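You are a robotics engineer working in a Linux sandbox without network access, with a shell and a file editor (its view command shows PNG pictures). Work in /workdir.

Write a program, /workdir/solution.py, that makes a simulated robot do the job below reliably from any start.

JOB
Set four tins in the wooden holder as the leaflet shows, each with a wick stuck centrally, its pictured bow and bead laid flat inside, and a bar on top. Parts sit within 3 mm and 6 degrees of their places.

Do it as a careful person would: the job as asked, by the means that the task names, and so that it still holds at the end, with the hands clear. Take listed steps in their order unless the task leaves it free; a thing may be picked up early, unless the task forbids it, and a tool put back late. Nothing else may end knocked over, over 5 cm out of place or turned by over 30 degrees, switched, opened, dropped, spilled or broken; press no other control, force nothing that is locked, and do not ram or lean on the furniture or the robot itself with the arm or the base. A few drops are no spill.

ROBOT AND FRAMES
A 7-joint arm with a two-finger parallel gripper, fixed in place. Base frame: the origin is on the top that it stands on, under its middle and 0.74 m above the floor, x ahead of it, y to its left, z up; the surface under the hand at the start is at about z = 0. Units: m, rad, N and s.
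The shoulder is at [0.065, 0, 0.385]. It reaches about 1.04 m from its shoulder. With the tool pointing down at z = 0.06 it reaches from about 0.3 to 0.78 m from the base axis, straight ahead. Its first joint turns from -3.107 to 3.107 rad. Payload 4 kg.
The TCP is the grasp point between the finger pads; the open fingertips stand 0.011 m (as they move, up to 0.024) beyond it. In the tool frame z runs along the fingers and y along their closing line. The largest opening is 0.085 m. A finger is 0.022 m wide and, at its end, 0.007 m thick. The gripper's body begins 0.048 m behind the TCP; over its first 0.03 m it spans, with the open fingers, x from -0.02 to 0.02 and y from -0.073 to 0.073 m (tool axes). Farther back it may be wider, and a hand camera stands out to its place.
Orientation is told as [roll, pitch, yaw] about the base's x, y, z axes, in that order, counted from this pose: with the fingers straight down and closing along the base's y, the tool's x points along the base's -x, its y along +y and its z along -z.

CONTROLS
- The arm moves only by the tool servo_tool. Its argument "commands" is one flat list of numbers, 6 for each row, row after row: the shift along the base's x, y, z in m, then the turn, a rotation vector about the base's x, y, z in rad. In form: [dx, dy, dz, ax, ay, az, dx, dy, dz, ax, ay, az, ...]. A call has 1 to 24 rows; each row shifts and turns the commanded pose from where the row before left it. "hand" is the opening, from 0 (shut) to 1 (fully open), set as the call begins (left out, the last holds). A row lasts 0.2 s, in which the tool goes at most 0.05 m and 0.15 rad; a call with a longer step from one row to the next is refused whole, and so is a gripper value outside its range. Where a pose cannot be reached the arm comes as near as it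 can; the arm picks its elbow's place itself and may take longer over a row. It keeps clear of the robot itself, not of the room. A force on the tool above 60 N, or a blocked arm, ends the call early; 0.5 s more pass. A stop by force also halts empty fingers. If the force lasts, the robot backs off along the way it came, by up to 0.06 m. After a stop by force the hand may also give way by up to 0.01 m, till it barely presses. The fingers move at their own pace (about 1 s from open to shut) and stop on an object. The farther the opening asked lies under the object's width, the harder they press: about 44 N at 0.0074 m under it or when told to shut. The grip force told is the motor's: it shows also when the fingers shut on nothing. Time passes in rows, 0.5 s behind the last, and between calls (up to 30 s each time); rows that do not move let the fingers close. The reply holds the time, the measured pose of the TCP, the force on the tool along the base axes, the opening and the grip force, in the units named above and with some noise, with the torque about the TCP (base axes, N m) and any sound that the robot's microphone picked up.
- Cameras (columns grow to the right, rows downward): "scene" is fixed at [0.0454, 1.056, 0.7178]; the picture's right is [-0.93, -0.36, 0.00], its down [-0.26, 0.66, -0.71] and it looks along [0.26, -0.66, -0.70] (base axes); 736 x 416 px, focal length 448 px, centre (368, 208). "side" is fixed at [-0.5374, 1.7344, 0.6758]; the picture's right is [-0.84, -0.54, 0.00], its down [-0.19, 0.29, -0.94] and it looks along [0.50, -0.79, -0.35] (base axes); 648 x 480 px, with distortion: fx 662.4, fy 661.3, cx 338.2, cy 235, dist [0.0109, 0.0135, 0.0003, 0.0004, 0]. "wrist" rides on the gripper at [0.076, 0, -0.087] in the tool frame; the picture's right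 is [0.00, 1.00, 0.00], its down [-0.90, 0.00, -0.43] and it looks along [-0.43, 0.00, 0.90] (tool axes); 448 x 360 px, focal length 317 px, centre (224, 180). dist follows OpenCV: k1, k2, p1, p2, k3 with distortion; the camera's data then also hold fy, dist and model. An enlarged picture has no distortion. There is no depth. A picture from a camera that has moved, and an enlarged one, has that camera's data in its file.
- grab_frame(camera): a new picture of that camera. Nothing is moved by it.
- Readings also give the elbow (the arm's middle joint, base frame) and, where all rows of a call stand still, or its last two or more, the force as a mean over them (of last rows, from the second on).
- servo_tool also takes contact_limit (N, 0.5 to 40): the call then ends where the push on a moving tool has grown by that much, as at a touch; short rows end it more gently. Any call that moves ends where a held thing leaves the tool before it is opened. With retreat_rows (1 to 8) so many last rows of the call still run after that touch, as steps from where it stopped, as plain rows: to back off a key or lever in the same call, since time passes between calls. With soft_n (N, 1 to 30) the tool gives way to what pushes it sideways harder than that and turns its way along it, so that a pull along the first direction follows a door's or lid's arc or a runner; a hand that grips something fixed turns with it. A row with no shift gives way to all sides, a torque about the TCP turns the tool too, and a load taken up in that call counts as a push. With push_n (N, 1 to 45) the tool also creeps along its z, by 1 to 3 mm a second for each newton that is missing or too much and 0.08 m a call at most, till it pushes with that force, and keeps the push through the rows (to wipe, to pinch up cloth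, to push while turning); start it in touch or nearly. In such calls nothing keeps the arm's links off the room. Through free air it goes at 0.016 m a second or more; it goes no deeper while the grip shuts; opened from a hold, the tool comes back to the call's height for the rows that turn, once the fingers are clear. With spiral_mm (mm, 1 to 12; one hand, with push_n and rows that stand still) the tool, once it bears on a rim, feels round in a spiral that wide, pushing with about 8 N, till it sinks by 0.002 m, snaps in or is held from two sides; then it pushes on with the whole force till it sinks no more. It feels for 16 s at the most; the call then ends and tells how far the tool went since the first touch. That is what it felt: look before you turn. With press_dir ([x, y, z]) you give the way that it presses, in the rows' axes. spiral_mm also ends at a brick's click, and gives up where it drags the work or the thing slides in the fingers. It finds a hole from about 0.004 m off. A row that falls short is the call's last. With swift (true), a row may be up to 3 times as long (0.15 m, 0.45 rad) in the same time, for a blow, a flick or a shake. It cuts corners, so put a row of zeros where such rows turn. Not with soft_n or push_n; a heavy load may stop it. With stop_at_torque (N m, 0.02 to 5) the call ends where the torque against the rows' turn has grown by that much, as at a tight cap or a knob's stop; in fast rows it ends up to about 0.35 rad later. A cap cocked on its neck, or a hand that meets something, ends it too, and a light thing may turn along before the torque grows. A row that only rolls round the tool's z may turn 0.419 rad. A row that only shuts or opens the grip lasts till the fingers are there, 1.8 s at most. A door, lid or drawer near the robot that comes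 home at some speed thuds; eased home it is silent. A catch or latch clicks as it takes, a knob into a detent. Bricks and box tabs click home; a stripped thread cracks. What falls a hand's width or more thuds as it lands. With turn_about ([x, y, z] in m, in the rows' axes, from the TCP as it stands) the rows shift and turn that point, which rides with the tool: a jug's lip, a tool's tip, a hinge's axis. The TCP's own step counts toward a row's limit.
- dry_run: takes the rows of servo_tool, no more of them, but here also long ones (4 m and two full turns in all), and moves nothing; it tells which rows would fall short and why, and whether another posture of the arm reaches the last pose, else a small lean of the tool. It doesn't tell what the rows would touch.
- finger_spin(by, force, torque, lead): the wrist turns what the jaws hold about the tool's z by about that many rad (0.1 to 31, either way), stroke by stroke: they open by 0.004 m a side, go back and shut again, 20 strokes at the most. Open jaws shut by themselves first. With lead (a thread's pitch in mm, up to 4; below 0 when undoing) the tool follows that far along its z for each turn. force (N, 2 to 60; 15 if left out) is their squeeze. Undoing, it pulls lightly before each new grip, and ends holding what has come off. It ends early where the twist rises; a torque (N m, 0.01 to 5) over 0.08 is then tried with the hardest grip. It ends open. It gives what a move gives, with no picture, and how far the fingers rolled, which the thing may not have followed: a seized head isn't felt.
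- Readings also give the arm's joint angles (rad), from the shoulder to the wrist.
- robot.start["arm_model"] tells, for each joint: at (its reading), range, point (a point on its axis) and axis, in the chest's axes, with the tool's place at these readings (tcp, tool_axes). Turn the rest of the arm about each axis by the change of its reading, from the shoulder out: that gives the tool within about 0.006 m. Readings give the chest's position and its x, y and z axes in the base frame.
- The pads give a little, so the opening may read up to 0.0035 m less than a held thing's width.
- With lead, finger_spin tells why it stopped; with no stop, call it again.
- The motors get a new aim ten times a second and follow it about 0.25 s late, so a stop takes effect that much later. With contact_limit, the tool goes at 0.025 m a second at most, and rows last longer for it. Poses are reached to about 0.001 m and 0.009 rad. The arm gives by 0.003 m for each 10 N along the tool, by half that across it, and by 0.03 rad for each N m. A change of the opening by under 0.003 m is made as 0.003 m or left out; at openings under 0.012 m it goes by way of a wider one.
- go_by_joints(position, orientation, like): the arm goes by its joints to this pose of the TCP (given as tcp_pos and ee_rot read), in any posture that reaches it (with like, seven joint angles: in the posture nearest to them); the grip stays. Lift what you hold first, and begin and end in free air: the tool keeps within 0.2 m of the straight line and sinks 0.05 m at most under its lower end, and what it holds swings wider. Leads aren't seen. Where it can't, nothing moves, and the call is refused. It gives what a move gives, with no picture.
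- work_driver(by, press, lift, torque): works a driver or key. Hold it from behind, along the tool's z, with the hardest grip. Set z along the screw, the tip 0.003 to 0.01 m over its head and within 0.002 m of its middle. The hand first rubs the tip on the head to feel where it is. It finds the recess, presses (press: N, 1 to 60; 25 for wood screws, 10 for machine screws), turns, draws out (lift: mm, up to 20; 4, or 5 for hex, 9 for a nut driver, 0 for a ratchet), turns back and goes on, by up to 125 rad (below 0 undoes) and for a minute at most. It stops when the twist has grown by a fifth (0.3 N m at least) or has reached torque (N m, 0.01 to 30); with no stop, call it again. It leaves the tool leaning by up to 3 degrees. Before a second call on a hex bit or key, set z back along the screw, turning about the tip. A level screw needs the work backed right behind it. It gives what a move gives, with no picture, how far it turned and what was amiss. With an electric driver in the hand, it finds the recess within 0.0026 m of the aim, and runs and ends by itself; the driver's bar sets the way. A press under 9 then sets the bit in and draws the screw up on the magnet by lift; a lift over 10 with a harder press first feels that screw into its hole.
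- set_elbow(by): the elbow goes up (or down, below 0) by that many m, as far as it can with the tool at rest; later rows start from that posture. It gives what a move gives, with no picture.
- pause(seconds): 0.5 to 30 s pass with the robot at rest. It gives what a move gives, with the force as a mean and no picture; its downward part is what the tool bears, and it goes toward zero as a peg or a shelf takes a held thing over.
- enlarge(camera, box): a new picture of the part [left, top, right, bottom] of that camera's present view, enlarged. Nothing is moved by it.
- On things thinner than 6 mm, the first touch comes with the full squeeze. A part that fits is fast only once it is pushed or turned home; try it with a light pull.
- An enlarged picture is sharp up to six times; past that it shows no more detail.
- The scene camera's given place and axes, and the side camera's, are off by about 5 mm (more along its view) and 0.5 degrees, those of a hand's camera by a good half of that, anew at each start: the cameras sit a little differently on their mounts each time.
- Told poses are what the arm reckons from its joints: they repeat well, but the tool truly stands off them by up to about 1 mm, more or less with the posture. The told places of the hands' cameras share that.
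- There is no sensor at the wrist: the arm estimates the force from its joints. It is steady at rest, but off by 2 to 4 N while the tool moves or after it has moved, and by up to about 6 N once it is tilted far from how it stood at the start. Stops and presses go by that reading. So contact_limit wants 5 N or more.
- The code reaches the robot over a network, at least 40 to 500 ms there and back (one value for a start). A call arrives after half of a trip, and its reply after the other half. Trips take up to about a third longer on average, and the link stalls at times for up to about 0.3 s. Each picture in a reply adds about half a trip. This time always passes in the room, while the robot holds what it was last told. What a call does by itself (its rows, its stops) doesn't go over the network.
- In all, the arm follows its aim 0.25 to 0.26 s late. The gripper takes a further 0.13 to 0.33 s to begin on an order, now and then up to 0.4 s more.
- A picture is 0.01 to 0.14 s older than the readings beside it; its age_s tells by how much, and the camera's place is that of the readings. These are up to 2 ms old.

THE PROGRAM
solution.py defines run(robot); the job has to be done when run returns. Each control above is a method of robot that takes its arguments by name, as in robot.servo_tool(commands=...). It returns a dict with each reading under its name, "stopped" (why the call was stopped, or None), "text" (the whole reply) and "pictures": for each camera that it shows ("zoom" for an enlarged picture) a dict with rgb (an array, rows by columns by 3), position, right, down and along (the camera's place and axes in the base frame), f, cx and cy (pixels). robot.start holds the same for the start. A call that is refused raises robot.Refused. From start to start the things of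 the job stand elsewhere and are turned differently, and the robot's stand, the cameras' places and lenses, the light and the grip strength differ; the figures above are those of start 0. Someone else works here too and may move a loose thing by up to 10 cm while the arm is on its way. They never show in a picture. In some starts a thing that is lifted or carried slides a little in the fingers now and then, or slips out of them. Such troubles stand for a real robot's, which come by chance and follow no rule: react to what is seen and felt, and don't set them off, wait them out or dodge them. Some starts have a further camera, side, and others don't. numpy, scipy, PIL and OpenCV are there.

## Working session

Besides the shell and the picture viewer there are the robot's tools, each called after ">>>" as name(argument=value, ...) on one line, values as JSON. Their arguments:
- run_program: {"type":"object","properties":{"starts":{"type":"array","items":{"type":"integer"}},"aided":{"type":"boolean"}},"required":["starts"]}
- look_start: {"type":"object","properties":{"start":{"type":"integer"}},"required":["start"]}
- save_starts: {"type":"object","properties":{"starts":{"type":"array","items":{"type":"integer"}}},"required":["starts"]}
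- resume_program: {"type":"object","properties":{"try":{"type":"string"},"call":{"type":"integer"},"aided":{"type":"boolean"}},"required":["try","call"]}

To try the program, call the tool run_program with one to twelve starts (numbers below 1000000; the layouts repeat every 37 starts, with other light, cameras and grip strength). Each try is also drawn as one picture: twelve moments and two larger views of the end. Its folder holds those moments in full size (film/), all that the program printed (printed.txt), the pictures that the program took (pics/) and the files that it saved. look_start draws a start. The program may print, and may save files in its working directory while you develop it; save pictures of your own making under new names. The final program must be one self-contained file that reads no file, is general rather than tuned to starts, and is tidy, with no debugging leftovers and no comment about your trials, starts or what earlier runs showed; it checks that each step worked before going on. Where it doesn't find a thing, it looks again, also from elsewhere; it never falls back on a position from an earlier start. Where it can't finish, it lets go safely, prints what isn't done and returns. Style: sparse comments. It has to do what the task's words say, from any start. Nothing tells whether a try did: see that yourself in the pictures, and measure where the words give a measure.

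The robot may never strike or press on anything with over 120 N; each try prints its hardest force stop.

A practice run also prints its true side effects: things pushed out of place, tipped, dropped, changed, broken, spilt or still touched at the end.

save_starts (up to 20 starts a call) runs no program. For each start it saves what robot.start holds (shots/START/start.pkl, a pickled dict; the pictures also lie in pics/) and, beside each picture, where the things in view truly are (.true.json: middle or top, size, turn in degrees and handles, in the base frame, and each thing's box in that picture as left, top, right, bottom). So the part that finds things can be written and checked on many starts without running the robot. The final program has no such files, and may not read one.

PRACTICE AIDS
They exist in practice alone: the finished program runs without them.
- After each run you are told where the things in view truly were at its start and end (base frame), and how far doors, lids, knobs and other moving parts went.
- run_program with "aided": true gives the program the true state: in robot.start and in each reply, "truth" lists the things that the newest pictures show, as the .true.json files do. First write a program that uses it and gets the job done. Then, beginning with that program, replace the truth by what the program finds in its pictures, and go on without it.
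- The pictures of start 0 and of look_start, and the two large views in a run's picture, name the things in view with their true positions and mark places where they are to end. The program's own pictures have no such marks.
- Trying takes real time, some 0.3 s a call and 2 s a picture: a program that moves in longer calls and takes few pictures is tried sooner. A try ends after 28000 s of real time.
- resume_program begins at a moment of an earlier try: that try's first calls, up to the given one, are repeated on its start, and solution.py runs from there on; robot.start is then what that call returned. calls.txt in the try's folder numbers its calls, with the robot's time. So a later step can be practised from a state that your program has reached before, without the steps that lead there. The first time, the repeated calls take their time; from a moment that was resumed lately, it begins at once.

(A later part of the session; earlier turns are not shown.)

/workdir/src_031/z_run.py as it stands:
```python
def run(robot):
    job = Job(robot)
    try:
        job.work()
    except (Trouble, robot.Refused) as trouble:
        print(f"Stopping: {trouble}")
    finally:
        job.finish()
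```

```bash
cd /workdir; sed -n 830,1240p src/g_job.py; cat src/z_run.py
```

```text
        arm.open_to(0.0105)
        self.travel(start.moved(0.056 * UP))
        self.approach(start.moved(-0.001 * way), -UP, 0.004)
        self.check(arm.shift(0.0007 * way))
        if self.feel(-0.008 * UP):
            goal = carried(arm.pose, bow, bow.foot + shift, bow.yaw + spin)
            self.check(arm.shift(-0.0009 * UP))
            halfway = Pose(at_height(goal.p - 0.5 * shift, arm.pose.p[2]), goal.axes)
            if abs(spin) > 0.02 or shift @ way > 0.002:
                self.check(arm.follow(line(arm.pose, halfway, 0.001)))
            self.check(arm.glide(goal, way))
            bow.foot, bow.yaw = bow.foot + shift, bow.yaw + spin
        self.check(arm.shift(0.06 * UP, 0.016))
        self.jolted.add(k)
        self.inspect(k)

    def press_again(self, k):
        """Presses a wick home with a fingertip on its end. Unless that would set a bead rolling, it is then tried."""
        arm, wick = self.arm, self.done["wick"][k]
        axes = self.handiest([Pose(wick.foot + WICK_H * UP, tool_axes(self.holder.yaw + side)) for side in all_round(4)]).axes
        arm.open_to(0.0)
        self.travel(pad_on(wick.foot + (WICK_H + 0.02) * UP, axes, 0.0))
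        self.approach(pad_on(wick.foot + WICK_H * UP + 0.003 * axes[:, 1], axes, 0.0), -UP, 0.004)
        if self.feel(-0.009 * UP):
            self.press(0.002)
        self.check(arm.shift(0.004 * UP, 0.001))
        self.check(arm.shift(0.02 * UP))
        self.jolted.discard(k)
        if not self.done["bead"][k] and not self.sticks(k):
            self.vain_presses[k] += 1
            if self.vain_presses[k] % (4 if self.done["bow"][k] else 2):
                self.jolted.add(k)
            else:
                self.withdraw(k, "wick", "bow")
        self.inspect(k)

    def sticks(self, k):
        """Takes a wick where it stands, to see whether its tin comes up with it."""
        arm, wick = self.arm, self.done["wick"][k]

        def on_stem(axes):
            return pad_on(wick.foot + 0.042 * UP, axes, 0.0023, back=0.01)

        axes = self.handiest([on_stem(tool_axes(self.holder.yaw + side)) for side in (0, np.pi)]).axes
        arm.open_to(0.018)
        self.travel(on_stem(axes).moved(0.04 * UP))
        self.sight(k)
        self.close_in(on_stem(axes), axes[:, 1])
        try:
            arm.open_to(0.0)
            arm.rest(2)
            self.sight(k)
            low = arm.pose
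            if self.lifts_tin(k, 0.004):
                return True
            self.check(arm.shift(low.p - arm.pose.p, 0.002))
            return False
        finally:
            self.release(0.012)
            arm.shift(0.05 * UP, 0.012)

    def off_centre(self, k):
        """How far a tin stands from where it leaves its wick and its bow the most to spare."""
        wick, tin = self.done["wick"][k], self.done["tin"][k]
        return self.play[k] - np.clip(at_height(tin.foot + WICK_OUT * unit(self.holder.yaw) - wick.foot, 0.0) / 2, -0.0004, 0.0004)

    def centre(self, k):
        """Shuts the fingers on a tin's rim, which pushes it back to the middle of its pocket."""
        arm, tin, off = self.arm, self.done["tin"][k], self.off_centre(k)
        spot, way = at_height(self.world.pocket(k), tin.foot[2] + TIN_H - 0.0005), normal(at_height(off, 0.0))
        start = self.handiest([pad_on(spot, tool_axes(heading(way) + side), 0.057, back=0.009) for side in (np.pi / 2, -np.pi / 2)])
        arm.open_to(0.066)
        self.travel(start.moved(0.045 * UP))
        self.approach(start, -UP, 0.0)
        goal = self.look_at(tin).foot - off
        for retries in (2, 1, 0):
            arm.open_to(0.055)
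            arm.rest(2)
            miss = np.clip((goal - self.look_at(tin).foot) @ way, -0.0015, 0.0015)
            self.release(0.008)
            if abs(miss) < 0.0003 or not retries:
                break
            self.close_in(arm.pose.moved(miss * way), way)
        self.check(arm.shift(0.05 * UP, 0.016))
        self.inspect(k)

    def roll(self, bead, by):
        """Rolls a bead along under the shut fingertips; tells whether there was room for that."""
        arm, top, clearance = self.arm, bead.foot + BEAD_H * UP, self.world.obstacles([bead])
        starts = [pad_on(top - by / 2, tool_axes(heading(by) + flip), 0.0) for flip in (0, np.pi)]
        starts = [pose for pose in starts if all(within_reach(p) and clearance(p, 0.0) > 0.003 for p in (pose, pose.moved(2 * by)))]
        if not starts or self.world.floor(bead.foot + by + 0.008 * normal(by)) != bead.foot[2]:
            return False
        start = self.handiest(starts)
        arm.open_to(0.0)
        self.travel(start.moved(0.02 * UP))
        self.approach(start, -UP, 0.004)
        self.feel(-0.008 * UP)
        self.check(arm.shift(-0.0006 * UP))
        self.check(arm.shift(2 * by, 0.002))
        self.check(arm.shift(0.003 * UP, 0.001))
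        self.check(arm.shift(0.03 * UP))
        bead.foot = bead.foot + by
        return True

    def raking_ways(self, part):
        """The free ways along which a part may be shoved, each with a cost that favours the handier ends."""
        world, aim = self.world, heading(next(iter(self.free_spots(part)), SHOULDER) - part.foot)
        points, others = tab_ring(part.foot, part.axis, 12) if part.kind == "wick" else body_points(part), world.others(part)
        others = cKDTree(others[(others[:, 2] > world.floor(part.foot) + 0.002) & (others[:, 2] < 0.03), :2])
        for aside, far in itertools.product(wrap(all_round(12)), (0.06, 0.03)):
            by = far * unit(aim + aside)
            rooms = [others.query((points + share * by)[:, :2])[0].min() for share in np.linspace(0, 1, 7)]
            if min(rooms[1:]) > min(rooms[0] - 0.001, 0.006):
                cost = abs(aside) + 0.5 * (far < 0.05) + 3 * (not self.handy(replace(part, foot=part.foot + 0.7 * by), part))
                if cost < 4.7:
                    yield cost, by

    def raking_stroke(self, part):
        """Where the shut fingertips go down, behind a part or inside a tin, and how far they then travel."""
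        world, points, fingers = self.world, body_points(part), finger_boxes(0.0)
        clearance = world.obstacles([part])
        poses = [(cost, pose) for cost, pose in hooking_poses(part) if clearance(pose.moved(0.02 * UP), 0.0) > -0.01]
        options = [(cost + extra, by, pose) for extra, by in self.raking_ways(part) for cost, pose in poses]
        for _, by, pose in sorted(options, key=lambda option: option[0])[:3000]:
            tip = pose.out([0, 0, tip_reach(0.0)])
            backs = np.outer(np.arange(0.0, 0.07, 0.003), normal(by))
            back = next((back for back in backs if box_gap(pose.into(points + back), fingers[:2] + fingers[3:5]) > 0.003), backs[-1])
            start = tips_at(pose.moved(-back), [0.0], max(world.floor(tip - back), world.floor(tip)) + 0.0015)
            stroke = by + normal(by) * (0.012 if part.kind == "tin" else 0.004)
            if all(within_reach(p) and clearance(p, 0.0) > 0.003
                   for p in (start.moved(shift + 0.003 * UP) for shift in (0 * UP, 0.03 * UP, stroke / 2, stroke))):
                return start, stroke
        raise Trouble(f"a {part.kind} is out of reach")

    def rake(self, part):
        """Shoves a part that the hand cannot grip toward a handier place."""
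        arm, (start, stroke) = self.arm, self.raking_stroke(part)
        arm.open_to(0.0)
        self.travel(start.moved(0.03 * UP))
        self.approach(start, -UP, 0.014)
        self.lost = True
        if self.feel(start.p - arm.pose.p):
            self.check(arm.shift(0.0007 * UP))
        self.check(arm.shift(stroke, 0.005))
        self.check(arm.shift(-0.005 * normal(stroke)))
        self.check(arm.shift(0.04 * UP))

    def pouring_poses(self):
        """Poses over a bare place that take the held tin well past lying on its side."""
        clearance, options = self.world.obstacles([self.held]), []
        for (rank, spot), side, (lean, z) in itertools.product(enumerate(self.free_spots(self.held)[:90:6]), all_round(),
                                                               ((88, 0.068), (88, 0.1), (78, 0.06))):
            poses = [Pose(spot + z * UP, pitched(side, a)) for a in np.linspace(0, lean, 5)]
            if all(within_reach(pose) for pose in poses):
                options.append((max(strain(pose) for pose in poses) + 0.03 * rank - lean / 15 + 20 * z, poses))
        for _, poses in sorted(options, key=lambda option: option[0]):
            if (all(clearance(pose, self.arm.gap) > 0.004 and pose.wrist[2] + SHOULDER[2] > WRIST_R + 0.01 for pose in poses[::-1])
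                    and self.arm.can_follow(sweep(self.arm.pose, self.arm.twist, poses[0])[::3] + poses)):
                return poses
        raise Trouble("there is no room to tip a tin out")

    def tip_out(self, k):
        """Empties a tin over the bench and puts it back as it stood; its wick is stuck and stays."""
        arm, world, tin, wick = self.arm, self.world, self.done["tin"][k], self.done["wick"][k]
        tin.flat = False
        try:
            self.take([tin], None)
        finally:
            tin.flat = True
        self.withdraw(k, *self.done)
        world.parts = [part for part in world.parts if part is tin or apart(part.middle, tin.foot) > TIN_R]
        self.lost = True
        poses = self.pouring_poses()
        self.travel(poses[0])
        self.check(arm.follow(poses[1:]))
        self.check(arm.send([[0, 0, z, 0, 0, 0] for z in (0.015, -0.015) * 5]))
        self.check(arm.follow(poses[-2::-1]))
        self.travel(self.grip.pose.moved(0.03 * UP))
        self.seat(self.grip.pose)
        for part in filter(None, (tin, wick)):
            part.placed, self.done[part.kind][k] = True, part
        if wick:
            world.parts.append(wick)
            self.jolted.add(k)

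    def examine(self, part):
        """Measures a fallen bow, bead or bar from three sides, and sees which way up it lies; gives the pictures."""
        world = self.world
        self.arm.open_to(FULL_GAP)
        for _ in range(2):
            expected = part.foot
            views = self.look_round(part.middle, {"bow": 0.03, "bead": 0.02, "bar": 0.05}[part.kind], 3)
            seen = self.refit(part, views)
            if seen.score < 0.75 and part.kind != "bar":
                seen = max(seen, self.refit(spot_near(views[0], expected, 0.035, part, world.palette), views), key=lambda fit: fit.score)
            self.update(part, seen)
            if apart(part.foot, expected) < (0.012 if part.kind == "bow" else 0.007):
                break
        if part.kind == "bow":
            part.flat = lies_face_up(views, part, world.palette, world.of("wick"))
        return views

    def stand_up(self, bead):
        """Rolls a bead until its hole is upright, as far as there is room for that."""
        top, was, heads, radius = UP, bead.foot, 0, BEAD_R - 0.0002
        for _ in range(12):
            views = self.examine(bead)
            bore = fit_bore([(view, self.refit(bead, [view]).middle) for view in views])
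            heads += bore[2] < 0
            bead.flat = bore[2] > 0.98 or heads > 2  # its two mouths may look alike
            if bead.flat:
                return
            top = turn(np.cross(UP, bead.foot - was) / radius) @ top
            top, was = -bore if bore[2] >= 0 and bore @ top < 0 else bore, bead.foot
            ways = all_round(8) if top[2] < -0.98 else [heading(top) + np.pi]
            if not any(self.roll(bead, 0.9 * radius * min(np.arccos(top[2]), 2.4) * unit(way)) for way in ways):
                return
        raise Trouble("a bead does not come upright")

    def withdraw(self, k, *kinds):
        """Counts these parts of pocket k as loose again."""
        for kind in kinds:
            if self.done[kind][k]:
                self.done[kind][k].placed, self.done[kind][k] = False, None

    def remedy(self, k, attempt):
        """The correction that an open tin and its bow need next, or None."""
        bow, frame, slack = self.done["bow"][k], Frame(np.zeros(3), self.holder.yaw), 0.005 * attempt
        cramped = any(self.offset(part, k) > 0.85 for part in self.contents(k)) or not bow
        if cramped and not inside(frame.into(self.off_centre(k)), np.array([0.0006, 0.0008]) + 0.00005 * attempt):
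            return self.centre
        if not bow or (self.offset(bow, k) < 0.93 + slack and self.skew(bow, k) < (0.97 if self.tilt(bow, k) else 0.8) + slack):
            return None
        x, y = frame.into(bow.foot - self.aim("bow", k))
        return self.push if -0.003 < x < 0.0005 and abs(y) < 0.0018 and abs(self.twist_off(bow)) < 0.26 else self.drag

    def confirm(self, k):
        """Measures what is in pocket k. A tin or a bow is moved into its place; what else is amiss is done anew."""
        littered = self.inspect(k)
        wick, bow, bead, bar = (self.done[kind][k] for kind in ("wick", "bow", "bead", "bar"))
        limits = ((wick, 1.0), (bow, 1.0), (bead, 0.97), (bar, 0.95))
        if littered and not bar:
            self.tip_out(k)
        elif not (bead or bar):
            self.adjust(k)
        elif littered or any(part and self.misfit(part, k) > most + 0.03 * self.redone[k] for part, most in limits):
            self.redone[k] += 1
            self.withdraw(k, "bar" if bar else "bead")
        elif k in self.jolted and not bar:
            self.press_again(k)
        else:
            self.unchecked.discard(k)

    def adjust(self, k):
        """Corrects a tin with no bead in it yet."""
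        tin, wick, bow = (self.done[kind][k] for kind in ("tin", "wick", "bow"))
        for attempt in range(12):
            if not self.done["wick"][k]:
                break
            x, y = Frame(tin.foot, self.holder.yaw).into(wick.foot)
            if (np.hypot(x, y) > 0.003 if bow else x > -0.0011 or np.hypot(x, y) > 0.0025) and self.redone[k] < 4:
                self.redone[k] += 1
                if bow:
                    self.tip_out(k)
                    return
                self.withdraw(k, "wick")
                break
            remedy = (k in self.jolted and self.press_again) or (attempt < 10 and self.remedy(k, attempt))
            if not remedy:
                break
            remedy(k)
        if bow and self.done["wick"][k] and self.misfit(bow, k) > 1.05:
            self.withdraw(k, "bow")
            self.fetched.pop(("bow", k), None)
        else:
            self.unchecked.discard(k)

    # ---- the steps

    def loose(self, kind, k):
        parts = self.world.of(kind, placed=False)
        if kind in ("bow", "bead"):
            inks = self.world.palette.inks[kind]

            def unlike(part, ink):
                return np.linalg.norm((part.tone - ink)[1:])

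            parts = [part for part in parts if unlike(part, inks[k]) < min(0.45, 0.1 + min(unlike(part, ink) for ink in inks))]
        return parts

    def pockets_under(self, part, margin):
        distances = np.linalg.norm((body_points(part)[:, None] - self.holder.out(POCKETS))[..., :2], axis=-1)
        return set(np.flatnonzero(distances.min(0) < TIN_R + margin).tolist())

    def in_the_way(self, k):
        """The uppermost loose part in pocket k, or in or on its tin."""
        parts = [part for part in self.world.parts if not part.placed and part.kind != "tin"
                 and k in self.pockets_under(part, -0.004 if self.done["tin"][k] else 0.005)]
        return sorted(parts, key=lambda part: -part.foot[2])[:1]

    def doubt(self, pockets):
        self.unchecked |= {k for k in pockets if self.done["tin"][k]}

    def dislodge(self, part):
        """Gets a part that the hand cannot grip to where it can."""
        k = next((k for k, tin in enumerate(self.done["tin"]) if tin and tin is self.world.tin_at(part.foot)), None)
        if k is None:
            self.rake(part)
            return
        self.doubt([k])
        if self.done["bar"][k]:
            self.withdraw(k, "bar")
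        elif part.kind == "bow":
            self.world.parts.remove(part)  # the next look into the tin tells whether it may stay there
            self.ghosts.append(part)
        else:
            self.tip_out(k)

    def unload(self):
        """Puts down what is still held and gets the hand clear; tells whether a part was set down in good order."""
        arm = self.arm
        if self.held and self.holding():
            try:
                part = self.held
                self.check(arm.shift(0.02 * UP))
                self.park()
                part.flat = part.kind in ("tin", "wick")
                return True
            except Trouble:
                arm.shift(-max(0.0, lowest(arm.pose, finger_boxes(arm.gap) + self.load())) * UP, 0.004, contact_limit=5)
                arm.open_to(arm.gap + 0.004)
        if self.held:
            self.held.flat, self.held = False, None
        arm.shift(0.04 * UP)
        return False

    def put(self, kind, k):
        """Fetches a part for pocket k; tells whether it went there, or only to where it is handier."""
        blocking = self.in_the_way(k)
        parts = blocking or self.loose(kind, k)
        if not parts:
            self.doubt(range(4))
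            raise Trouble(f"no {kind} was found")
        parts = [part for part in parts if part.flat] or parts[:1]
        first, in_tin = parts[0], self.world.tin_at(parts[0].foot) in filter(None, self.done["tin"])
        try:
            if in_tin and (first.kind == "bow" or sum(apart(pose.p, first.middle) < 0.03 for pose in self.failed_grips) > 2):
                raise NoGrip()
            if not first.flat and first.kind != "bead":
                self.examine(first)
            elif not first.flat and not blocking and not in_tin:
                self.stand_up(first)
            ready = first.flat and (not blocking or first.kind == kind == "wick")
            self.take([first] if kind == "bead" else parts, k if ready else None)
        except NoGrip:
            self.dislodge(first)
            return False
        part = self.held
        self.doubt(self.pockets_under(part, 0.003))
        if part.kind == kind:
            self.fetched[kind, k] = part
        if not ready or not self.grip.direct:
            self.park()
            return False
        part.foot, part.yaw = getattr(self, "put_" + kind)(k)
        part.axis, part.placed, self.done[kind][k] = UP.copy(), True, part
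        return True

    def step(self, kind, k):
        """Puts a part in its place, unless it is there, and checks its pocket."""
        try:
            if self.lost:
                self.look_again()
            if (self.done[kind][k] and not self.in_the_way(k)) or self.put(kind, k):
                self.doubt([k])
                self.confirm(k)
        except (Trouble, self.robot.Refused) as trouble:
            print(f"{kind} {k + 1}: {trouble}")
            self.setbacks[kind, k] += 1
            if self.setbacks[kind, k] >= 9:
                raise Trouble(f"{kind} {k + 1} could not be put in") from trouble
            if isinstance(trouble, Gone):
                self.withdraw(k, *list(self.done)[list(self.done).index(trouble.part.kind):])
            self.doubt([k])
            self.lost |= not self.unload()

    def work(self):
        """Goes by the leaflet's order, and looks into each tin once more at the end."""
        tries, reviewed = Counter(), False
        while True:
            tasks = [(kind, k) for k in sorted(self.unchecked) for kind in list(self.done)[::-1] if self.done[kind][k]]
            tasks += [(kind, k) for kind, k in itertools.product(self.done, range(4)) if not self.done[kind][k]]
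            if not tasks and reviewed:
                return
            if not tasks:
                self.unchecked, reviewed = set(range(4)), True
                continue
            tries[tasks[0]] += 1
            if tries[tasks[0]] > 30:
                raise Trouble(f"{tasks[0][0]} {tasks[0][1] + 1} does not come right")
            self.step(*tasks[0])

    def finish(self):
        self.unload()
        self.arm.shift(max(0.0, 0.2 - self.arm.pose.p[2]) * UP, 0.03)
        undone = [f"{kind} {k + 1}" for kind, parts in self.done.items() for k, part in enumerate(parts)
                  if not part or self.misfit(part, k) > 1]
        print("Not done: " + ", ".join(undone) if undone else "All four tins are ready.")


def run(robot):
    job = Job(robot)
    try:
        job.get_bearings()
        job.work()
    except (Trouble, robot.Refused) as trouble:
        print(f"Stopping: {trouble}")
    finally:
        job.finish()
```

```bash
cd /workdir; cat src/f_grips.py; cat src/e_world.py
```

```text
# ---------------------------------------------------------------- ways to take a part

KNOT_X = 0.0013


@dataclass
class Grip:
    pose: Pose
    wide: float  # the opening on the way in and out
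    width: float  # the opening on the part
    squeeze: float  # the opening asked
    cost: float
    direct: bool = False  # whether the part can go to its place in this grip
    rights: bool = False  # whether the part is to be turned upright, or rolled over, in this grip
    doubt: float = 0.0  # how far the width may be off

    @property
    def hover(self):
        return self.pose.backed(0.065)


def pad_on(point, axes, gap, across=0.0, back=0.0):
    """The pose that brings a spot between the pads, `back` from their tips, to a point."""
    return Pose(point - axes @ np.array([across, 0, tip_reach(gap) - back]), axes)


def pitched(side, degrees, roll=0):
    """Tool axes leaning about the closing line, above 0 away from the camera, and then sideways by `roll`."""
    return tool_axes(side, np.radians(degrees), side + np.pi) @ turn([np.radians(roll), 0, 0])


def low_corner(degrees):
    return -PAD_HALF * np.clip(degrees / 25, -1, 1)


def tips_at(pose, gaps, z):
    return pose.moved((z - min(lowest(pose, finger_boxes(gap)) for gap in gaps)) * UP)


def carried(pose, part, foot, yaw):
    """The pose that keeps the hand's hold on a part when that is at another place."""
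    spin = turn((yaw - part.yaw) * UP)
    return Pose(foot + spin @ (pose.p - part.foot), spin @ pose.axes)


def laid(part, foot, yaw):
    """A part as it rests on the bare bench; a lying wick slopes down from its tab."""
    if part.lying:
        return replace(part, foot=at_height(foot, TAB_R), yaw=yaw, axis=np.cos(0.12) * unit(yaw) - np.sin(0.12) * UP)
    return replace(part, foot=at_height(foot, 0.0), yaw=yaw, axis=UP.copy())


def rolling_way(part):
    """Where the top of a bow or a bar goes when that is rolled about its length."""
    return part.yaw + np.pi / 2 * (part.kind == "bar")


def righting(part):
    """The turn that stands a wick up or levels a bar, or that rolls a bow or a bar on to its next side."""
    if part.leaning:
        return Rotation.align_vectors([UP], [part.axis])[0].as_matrix()
    return turn(np.radians(83) * np.cross(UP, unit(rolling_way(part))))


def rolling_grips(part, point, wide, width):
    """Grips by the two ends, with the hand leaning against the way of the roll."""
    for lean in (47, -36):
        axes = pitched(rolling_way(part) + np.pi * (lean < 0), lean)
        pose = pad_on(point, axes, width, low_corner(lean) * (part.kind == "bow"))
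        yield Grip(tips_at(pose, (wide, width), part.foot[2] + 0.0007), wide, width, width - 0.004, -1.5, rights=True)


def tin_grips(tin, world):
    """A tin that is to be tipped out is taken with the hand leaning the other way."""
    for side, lean in itertools.product(all_round(), (0, 10, -10, 20, -20, 30, -30, 38, 45) if tin.flat else (-38, -32, -26)):
        pose = pad_on(tin.foot + (TIN_H - 0.0005) * UP, pitched(side, lean), 0.057, back=0.0115)
        for wide in (0.072, 0.066):
            cost = abs(lean) / 30 if tin.flat else (38 + lean) / 10
            yield Grip(pose, wide, 0.0572, 0.054, cost + (wide < 0.07) * 0.5, direct=tin.flat and abs(lean) <= 30)


def wick_grips(wick, world):
    if not wick.lying:
        for side, lean in itertools.product(all_round(), (0, 10, -10, 20, -20, 30, -30)):
            pose = pad_on(wick.foot + 0.042 * wick.axis, pitched(side, lean), 0.0023, back=0.01)
            yield Grip(pose, 0.018, 0.0023, 0.0, abs(lean) / 30, direct=lean == 0 and not wick.leaning)
        return
    if wick.foot[2] < TAB_R + 0.0015 and world.floor(wick.foot + WICK_H * wick.axis) == 0 and wick.axis[2] < -0.08:
        for flip, lean, cost in ((np.pi, 52, -0.9), (np.pi, 49, -0.5), (0, -44, -1.0), (0, -40, -0.6)):
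            pose = pad_on(wick.foot + 0.034 * wick.axis, pitched(wick.yaw + flip, lean), 0.0023, low_corner(lean))
            yield Grip(tips_at(pose, [0.0023], 0.0), 0.016, 0.0023, 0.0, cost, rights=True)
    for flip, lean, roll in itertools.product((0, np.pi), (0, 15, -15, 30, -30), (0, 12, -12)):
        axes, cost = pitched(wick.yaw + flip, lean, roll), abs(lean) / 30 + abs(roll) / 10
        for spot, wide in itertools.product((0.02, 0.025, 0.03, 0.036, 0.044), (0.009,) if roll else (0.014, 0.009)):
            point = wick.foot + spot * wick.axis
            floor = world.floor(point)
            free = point[2] - floor - 0.0025 * bool(roll)
            if free > 0.002 or not roll:
                pose = tips_at(pad_on(point, axes, 0.0023, low_corner(lean)), [wide if roll else 0.0023], floor + max(0.0, free - 0.003))
                yield Grip(pose, wide, 0.0023, 0.0, 1.5 + cost + abs(spot - 0.025) * 30 + (wide < 0.01) * 0.4
                           + 3 * ramp(free, 0.003, 0.002))  # the pads ride up on a stem that lies flat
        for across in (0.0, 0.007, -0.007):
            pose = pad_on(wick.foot + 0.0008 * wick.axis, axes, 2 * TAB_R, across, back=0.004)
            under = max(world.floor(point) for point in pose.out(corners((-PAD_HALF, -0.018, 0.02), (PAD_HALF, 0.018, 0.02))))
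            pose = pose.backed(max(0.0, under + 0.0005 - lowest(pose, finger_boxes(0.021))) / -axes[2, 2])
            if pose.into(wick.foot)[2] < tip_reach(2 * TAB_R):
                yield Grip(pose, 0.021, 0.0146, 0.012, 2.6 + cost + 30 * abs(across))


def bow_grips(bow, world):
    """The pads take the tips of the loops with their very edge, so that they fit into the tin."""
    if not bow.flat:
        yield from rolling_grips(bow, bow.frame.out([KNOT_X, 0]), 0.032, 0.0229)
    for flip, lean in itertools.product((0, 1), (0, 8, -8, 16, -16, 24, -24)):
        side = bow.yaw + flip * np.pi
        edge = (1 - 2 * flip) if lean == 0 else -np.sign(lean)
        outward = edge * (1 - 2 * flip)
        corner = bow.frame.out([KNOT_X + outward * (0.0007 if lean == 0 else 0.003), 0], bow.foot[2] + 0.002)
        yield Grip(pad_on(corner, pitched(side, lean), 0.0229, edge * PAD_HALF), 0.032, 0.0229, 0.019,
                   abs(lean) / 30, direct=bow.flat and lean == 0)


def bead_grips(bead, world):
    """The pads take the bead with a corner, and so high that it hardly falls when they open above the bow.

    In a tin they straddle the wick, and a slight lean keeps them off the bow.
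    """
    tin, width = world.tin_at(bead.foot), 0.0136
    if tin:
        for aside, flip in itertools.product((0, 0.15, -0.15, 0.3, -0.3), (0, 1)):
            inward = heading(tin.foot - bead.foot) + aside
            corner = bead.middle - 0.0003 * UP - 0.0022 * unit(inward)
            pose = pad_on(corner, pitched(inward + flip * np.pi, 4 - 8 * flip), width, (2 * flip - 1) * PAD_HALF)
            yield Grip(pose, 0.0172, width, 0.011, 2 * abs(aside) + 0.3 * flip)
        return
    for side, (lean, edge) in itertools.product(all_round(), ((0, -1), (0, 1), (16, -1), (-16, 1), (26, -1), (-26, 1))):
        beyond, below = (0.003, 0.0025) if lean else (0.0025, -0.0009)
        corner = bead.middle - below * UP + edge * beyond * unit(side)
        yield Grip(pad_on(corner, pitched(side, lean), width, edge * PAD_HALF), 0.022, width if lean else 0.0131, 0.0105,
                   abs(lean) / 30 + 0.3 * (edge > 0), direct=not lean)


def bar_grips(bar, world):
    if bar.leaning:
        spin = righting(bar).T
        for grip in bar_grips(replace(bar, axis=UP), world):
            if not grip.rights and grip.width < 0.02:
                yield replace(grip, pose=Pose(bar.foot + spin @ (grip.pose.p - bar.foot), spin @ grip.pose.axes), rights=True)
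        return
    if not bar.flat and not world.on_holder(bar.foot):
        yield from rolling_grips(bar, bar.foot, FULL_GAP, 0.076)
    wide, width, doubt = (0.026, 0.014, 0.0) if bar.flat else (0.029, 0.0115, 0.0045)
    for flip, lean, roll in itertools.product((0, np.pi), (0, 10, -10, 20, -20, 30, -30, 38, 44), (0, 12, -12)):
        z = bar.foot[2] + (0.0015 if lean or roll else 0.004)
        side = bar.yaw + flip
        axes = pitched(side, lean, roll)
        for shift in (0, 0.015, -0.015, 0.028, -0.028, 0.036, -0.036):
            pose = pad_on(bar.foot + 0.004 * UP + shift * unit(side), axes, width, low_corner(lean))
            yield Grip(tips_at(pose, (wide, width), z), wide, width, width - doubt - 0.003, abs(lean) / 30 + abs(roll) / 8 + (shift / 0.028) ** 2,
                       direct=bar.flat and abs(lean) <= 10 and not roll and not shift, doubt=doubt)
        side = bar.yaw + flip + np.pi / 2
        for shift in () if roll else (0, 0.005, -0.005):
            pose = pad_on(bar.foot + 0.004 * UP + shift * unit(side), pitched(side, lean), 0.076, 0.7 * low_corner(lean))
            yield Grip(tips_at(pose, (FULL_GAP, 0.076), z), FULL_GAP, 0.076, 0.073, abs(lean) / 30 + abs(shift) * 20 + 0.5)


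def hooking_poses(part):
    """Poses with the lowest end of the shut fingers at the foot of a part, each with a cost."""
    tips = lattice((-PAD_HALF, -0.0075, tip_reach(0.0)), (PAD_HALF, 0.0075, tip_reach(0.0)), 0.004)
    for side, (lean, toward) in itertools.product(all_round(12), [(0, 0), *itertools.product((18, 34, 50), all_round(16))]):
        axes = tool_axes(side, np.radians(lean), toward)
        ends = tips @ axes.T
        for along in {"bar": (0.0, 0.025, -0.025), "wick": (0.012 * part.lying,)}.get(part.kind, (0.0,)):
            pose = Pose(part.foot + along * unit(part.yaw) - ends[ends[:, 2] < ends[:, 2].min() + 0.004].mean(0), axes)
            if within_reach(pose):
                yield strain(pose) + lean / 50 + 40 * abs(along), pose


GRIPS = {"tin": tin_grips, "wick": wick_grips, "bow": bow_grips, "bead": bead_grips, "bar": bar_grips}


def strain(pose):
    """How near a pose takes the arm to its stops, or to rolling its forearm over."""
    _, below, beside = wrist_bend(pose)
    return (0.5 * (pose.twist / 2.75) ** 4 + 0.3 * ramp(np.hypot(*pose.wrist[:2]), 0.28, 0.25)
            + 0.8 * ramp(abs(beside) - 0.7 * max(below, 0), 0.03, 0.25))


def risk(room):
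    return 1.5 * ramp(room, 0.007, 0.0) + (4 - 1000 * room if room < 0 else 0)


# ---------------------------------------------------------------- what stands on the bench

STAND = np.array([-0.083, -0.123, 0.058]), np.array([0.123, 0.223, 0.101])
POLE = np.array([-0.085, 0.145, 0.0]), np.array([-0.015, 0.215, 0.7])
TRAY_HALF, TRAY_FLOOR, TRAY_RIM = np.array([0.097, 0.054]), 0.004, 0.008
CARD_HALF, CARD_TOP = np.array([0.092, 0.0225]), 0.0053
LEAFLET_WIDTH, LEAFLET_HEIGHT, LEAFLET_SLOPE, EASEL_DEPTH = 0.42, 0.3, np.radians(62), 0.2


def find_slab(views, area, palette, half):
    """A pale-edged, flat rectangle of the given size, or None."""
    grid = Grid(*area, 0.0025)
    edge, count = mosaic(views, grid, 0.007, palette.grey)
    taken, _ = mosaic(views, grid, 0.007, lambda view: 1 - palette.bare(view))
    taken[count == 0] = 0.5
    scores, yaws = best_turn(grid.step, 0.125, np.radians(np.arange(0, 180, 2)), lambda local: (
        mean_under(edge, inside(local, half) & ~inside(local, half - 0.004)) / 3
        + mean_under(taken, inside(local, half)) * 2 / 3
        - mean_under(taken, inside(local, half + 0.008) & ~inside(local, half + 0.001))))
    for row, col in summits(scores, 0.65, 20):
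        return Frame(grid.place(col, row), grid.frame.yaw + yaws[row, col])
    return None


def find_leaflet(views, holder, palette):
    """The middle of the leaflet's foot, with x pointing behind it, or None."""
    grid = Grid(holder, 0.6, 0.004)
    bare, count = mosaic(views, grid, 0.002, palette.bare)
    grey, _ = mosaic(views, grid, 0.002, palette.grey)
    sheet = np.float32((count > 0) * grey * (1 - bare))

    def score(local):
        depth, along = local[..., 0], abs(local[..., 1]) - LEAFLET_WIDTH / 2
        return (mean_under(sheet, (abs(depth - 0.005) < 0.005) & (along < 0))
                + mean_under(bare, (abs(depth + 0.005) < 0.005) & (along < 0))
                + mean_under(bare, (abs(depth - 0.005) < 0.005) & (abs(along - 0.02) < 0.02)) / 2) / 2.5

    scores, yaws = best_turn(grid.step, 0.26, np.radians(np.arange(0, 360, 1.5)), score)
    for row, col in summits(scores, 0.8, 30):
        return Frame(grid.place(col, row), holder.yaw + yaws[row, col])
    return None


def lies_on(frame, half, points):
    return inside(frame.into(points), half) if frame else np.zeros(np.shape(points)[:-1], bool)


def shell(low, high, step):
    points = lattice(low, high, step)
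    return points[np.any(np.isclose(points, low) | np.isclose(points, high), axis=1)]


def body_points(part):
    if part.kind == "wick":
        return np.vstack([part.foot + np.outer(np.linspace(0, WICK_H, 15), part.axis), tab_ring(part.foot, part.axis, 12)])
    if part.kind == "tin":
        return part.foot + np.vstack([ring(TIN_R, TIN_H, 48), ring(0.026, TIN_H / 2), ring(TIN_FOOT_R, 0)])
    if part.kind == "bead":
        return part.foot + np.vstack([ring(BEAD_R, BEAD_MID, 10), ring(0.004, 2 * BEAD_MID - 0.001, 5)])
    half, top = (BAR_HALF, BAR_H) if part.kind == "bar" else (BOW_HALF, BOW_H)
    points = part.frame.out(lattice(-half, half, 0.005), part.foot[2] + top)
    return points - np.outer((points - part.foot)[:, :2] @ part.axis[:2] / part.axis[2], UP)


def hull_points(part):
    """Points round all that a part hides from above."""
    points = body_points(part)
    if part.kind == "wick":
        return points
    points = np.vstack([points, points - np.outer(points[:, 2] - part.foot[2], UP) * (part.kind != "bead")])
    return (points[:, None] + ring(0.001, 0, 4)).reshape(-1, 3)


def box_gap(local, boxes):
    """The least distance of points from the boxes; below 0 inside one."""
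    least = 1.0
    for low, high in boxes:
        beyond = np.maximum(np.subtract(low, local), local - high)
        worst = beyond.max(1)
        k = worst < min(least, 0.04)
        if k.any():
            least = min(least, np.where(worst[k] < 0, worst[k], np.linalg.norm(np.maximum(beyond[k], 0), axis=1)).min())
    return min(least, 0.04)


class World:
    """The holder, the tray, the loose parts and whatever else is in the hand's way."""

    def __init__(self, views, holder):
        self.holder, self.area = holder, (holder, 0.45)
        self.palette = Palette(views, holder)
        self.leaflet = find_leaflet(views, holder, self.palette)
        self.parts, self.wall = [], 0.0
        self.map(views)

    def map(self, views):
        """Carves away all the space through which a camera has seen the bare top. Behind the holder that ends at a wall."""
        self.tray, self.card = (find_slab(views, self.area, self.palette, half) for half in (TRAY_HALF, CARD_HALF))
        self.grid = grid = Grid(self.holder, 0.6, 0.004)
        points = grid.points(0)
        clear = {view: cv2.erode(np.maximum(self.palette.bare(view), self.palette.wooden(view)), np.ones((2, 2)))
                 for view in views}
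        known = self.on_holder(points, 0.006) | lies_on(self.tray, TRAY_HALF + 0.006, points)
        known |= lies_on(self.card, CARD_HALF + 0.006, points)
        known |= np.all((points[..., :2] > STAND[0][:2] - 0.03) & (points[..., :2] < STAND[1][:2] + 0.03), -1)
        for tin in spot_tins(views, self.area, self.palette):
            if fit_rim(showing(views, tin.middle), tin).score > 0.4:
                known |= np.linalg.norm(points - tin.foot, axis=-1) < TIN_R + 0.012
        behind = np.zeros(grid.shape, bool)
        if self.leaflet:
            behind = inside(self.leaflet.into(points) - [0.15, 0], [0.152, LEAFLET_WIDTH / 2 + 0.004])

        bare, count = mosaic(views, grid, 0.0, self.palette.bare)
        self.wall = grid.local[ndimage.binary_opening(bare * count > 0.9, np.ones((3, 3)))][:, 0].max(initial=self.wall)
        if self.leaflet:  # the wall may look like the top, but the leaflet's easel stands close before it
            self.wall = min(self.wall, self.holder.into(self.leaflet.origin)[0] + EASEL_DEPTH)
        share, count = mosaic(views, grid, 0.004, clear.get)
        solid = ndimage.binary_opening((share * count < 0.5) & ~known & ~behind, np.ones((5, 5)))
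        self.heights = np.zeros(grid.shape)
        blobs, _ = ndimage.label(solid)
        big = np.bincount(blobs.ravel())[blobs] * grid.step ** 2 > 0.005
        levels = np.arange(0.008, 0.275, 0.012)
        cloud = []
        for z in levels:
            self.heights[solid] = z
            share, count = mosaic(views, grid, z, clear.get)
            above = solid & (share * count < 0.5) & (big | (z < 0.04))
            skin = solid & ~ndimage.binary_erosion(above, iterations=2, border_value=1)
            cloud.append(points[::2, ::2][skin[::2, ::2]] + z * UP)
            solid = above
        self.heights[behind] = 0.3
        cloud += [shell(*STAND, 0.012), shell(*POLE, 0.02)]
        if self.leaflet:
            face = lattice((0, -LEAFLET_WIDTH / 2), (LEAFLET_HEIGHT, LEAFLET_WIDTH / 2), 0.008)
            cloud.append(self.leaflet.out(face * [np.cos(LEAFLET_SLOPE), 1]) + np.outer(face[:, 0] * np.sin(LEAFLET_SLOPE), UP))
        self.furniture = np.vstack(cloud)

        top = lattice(HOLDER_LOW, HOLDER_HIGH, 0.005)
        top = top[np.linalg.norm(top[:, None] - POCKETS, axis=2).min(1) > POCKET_R]
        low = [self.holder.out(top, HOLDER_TOP)]
        if self.card:
            low.append(self.card.out(lattice(-CARD_HALF, CARD_HALF, 0.005), CARD_TOP))
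        if self.tray:
            low.append(self.tray.out(shell(-TRAY_HALF + 0.001, TRAY_HALF - 0.001, 0.004), TRAY_RIM))
        self.fixtures = np.vstack(low)

    def on_holder(self, points, margin=0.0):
        local = self.holder.into(points)
        return np.all((local > HOLDER_LOW - margin) & (local < HOLDER_HIGH + margin), -1)

    def pocket(self, k):
        return self.holder.out(POCKETS[k], POCKET_FLOOR)

    def cell(self, point):
        col, row = np.clip(self.grid.cell(point).round().astype(int), 0, 2 * self.grid.mid)
        return row, col

    def cluttered(self, point):
        return self.heights[self.cell(point)] > 0

    def tin_at(self, point):
        return next((tin for tin in self.of("tin") if apart(tin.foot, point) < TIN_R - 0.004), None)

    def floor(self, point):
        """The height of what a small thing at this place rests on."""
        if self.tin_at(point):
            return self.tin_at(point).foot[2] + TIN_FLOOR
        if self.on_holder(point):
            return POCKET_FLOOR if min(apart(self.pocket(k), point) for k in range(4)) < POCKET_R else HOLDER_TOP
        if lies_on(self.tray, TRAY_HALF, point):
            return TRAY_FLOOR
        return CARD_TOP if lies_on(self.card, CARD_HALF, point) else 0.0

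    def others(self, part):
        """Points on all that stands on the bench besides a part."""
        return np.vstack([self.fixtures, self.furniture] + [body_points(other) for other in self.parts if other is not part])

    def alone(self, part):
        return cKDTree(self.others(part)[:, :2]).query(body_points(part)[:, :2])[0].min() > 0.008 and self.floor(part.foot) == 0

    def grounded(self, part):
        """The part as it rests on its floor, if it was seen upright and near that."""
        floor = self.floor(part.foot)
        return part if part.leaning or abs(part.foot[2] - floor) > 0.003 else replace(part, foot=at_height(part.foot, floor))

    def relief(self, grid, radius):
        """The heights of the holder and of what is in its place there, each point widened by a radius."""
        heights = np.float32(self.on_holder(grid.points(0)) * (POCKET_FLOOR + TIN_FLOOR))
        points = np.vstack([self.fixtures] + [body_points(part) for part in self.parts if part.placed and part.kind != "wick"])
        points = points[inside(grid.frame.into(points), grid.mid * grid.step)]
        np.maximum.at(heights, tuple(grid.cell(points).round().astype(int).T[::-1]), points[:, 2])
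        return ndimage.grey_dilation(heights, footprint=np.linalg.norm(Grid(grid.frame, radius, grid.step).local, axis=-1) <= radius)

    def pale_lines(self):
        """Points on the labels and the rims, which look like wicks."""
        labels = [self.holder.out(label + lattice(-LABEL_HALF, LABEL_HALF, 0.002), HOLDER_TOP) for label in LABELS]
        return np.vstack(labels + [tin.foot + ring(TIN_R - 0.0005, TIN_H, 120) for tin in self.of("tin")])

    def of(self, kind, placed=None):
        return [part for part in self.parts if part.kind == kind and placed in (None, part.placed)]

    def obstacles(self, skip=(), berth=0.001):
        """A function that tells how near the hand, with its load, comes to anything."""
        small = np.vstack([self.fixtures] + [body_points(part) for part in self.parts if part not in skip])

        def clearance(pose, gap, load=()):
            boxes = finger_boxes(gap) + body_boxes(gap) + list(load)
            body = pose.out(np.vstack([corners(*box) for box in body_boxes(gap)]))
            rear = max(self.holder.into(body)[:, 0].max(), self.holder.into(SHOULDER + pose.wrist)[0] + WRIST_R)
            least = min(body[:, 2].min(), self.wall - 0.005 - rear)
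            for points, size in ((self.furniture, 0.005), (small, berth)):
                near = points[(abs(points - pose.out([0, 0, -0.13])) < 0.25).all(1)]
                local = pose.into(near)
                local = local[(abs(local[:, :2]) < 0.14).all(1) & (local[:, 2] < 0.11)]
                if len(local):
                    least = min(least, box_gap(local, boxes) - size)
            return least

        return clearance
```

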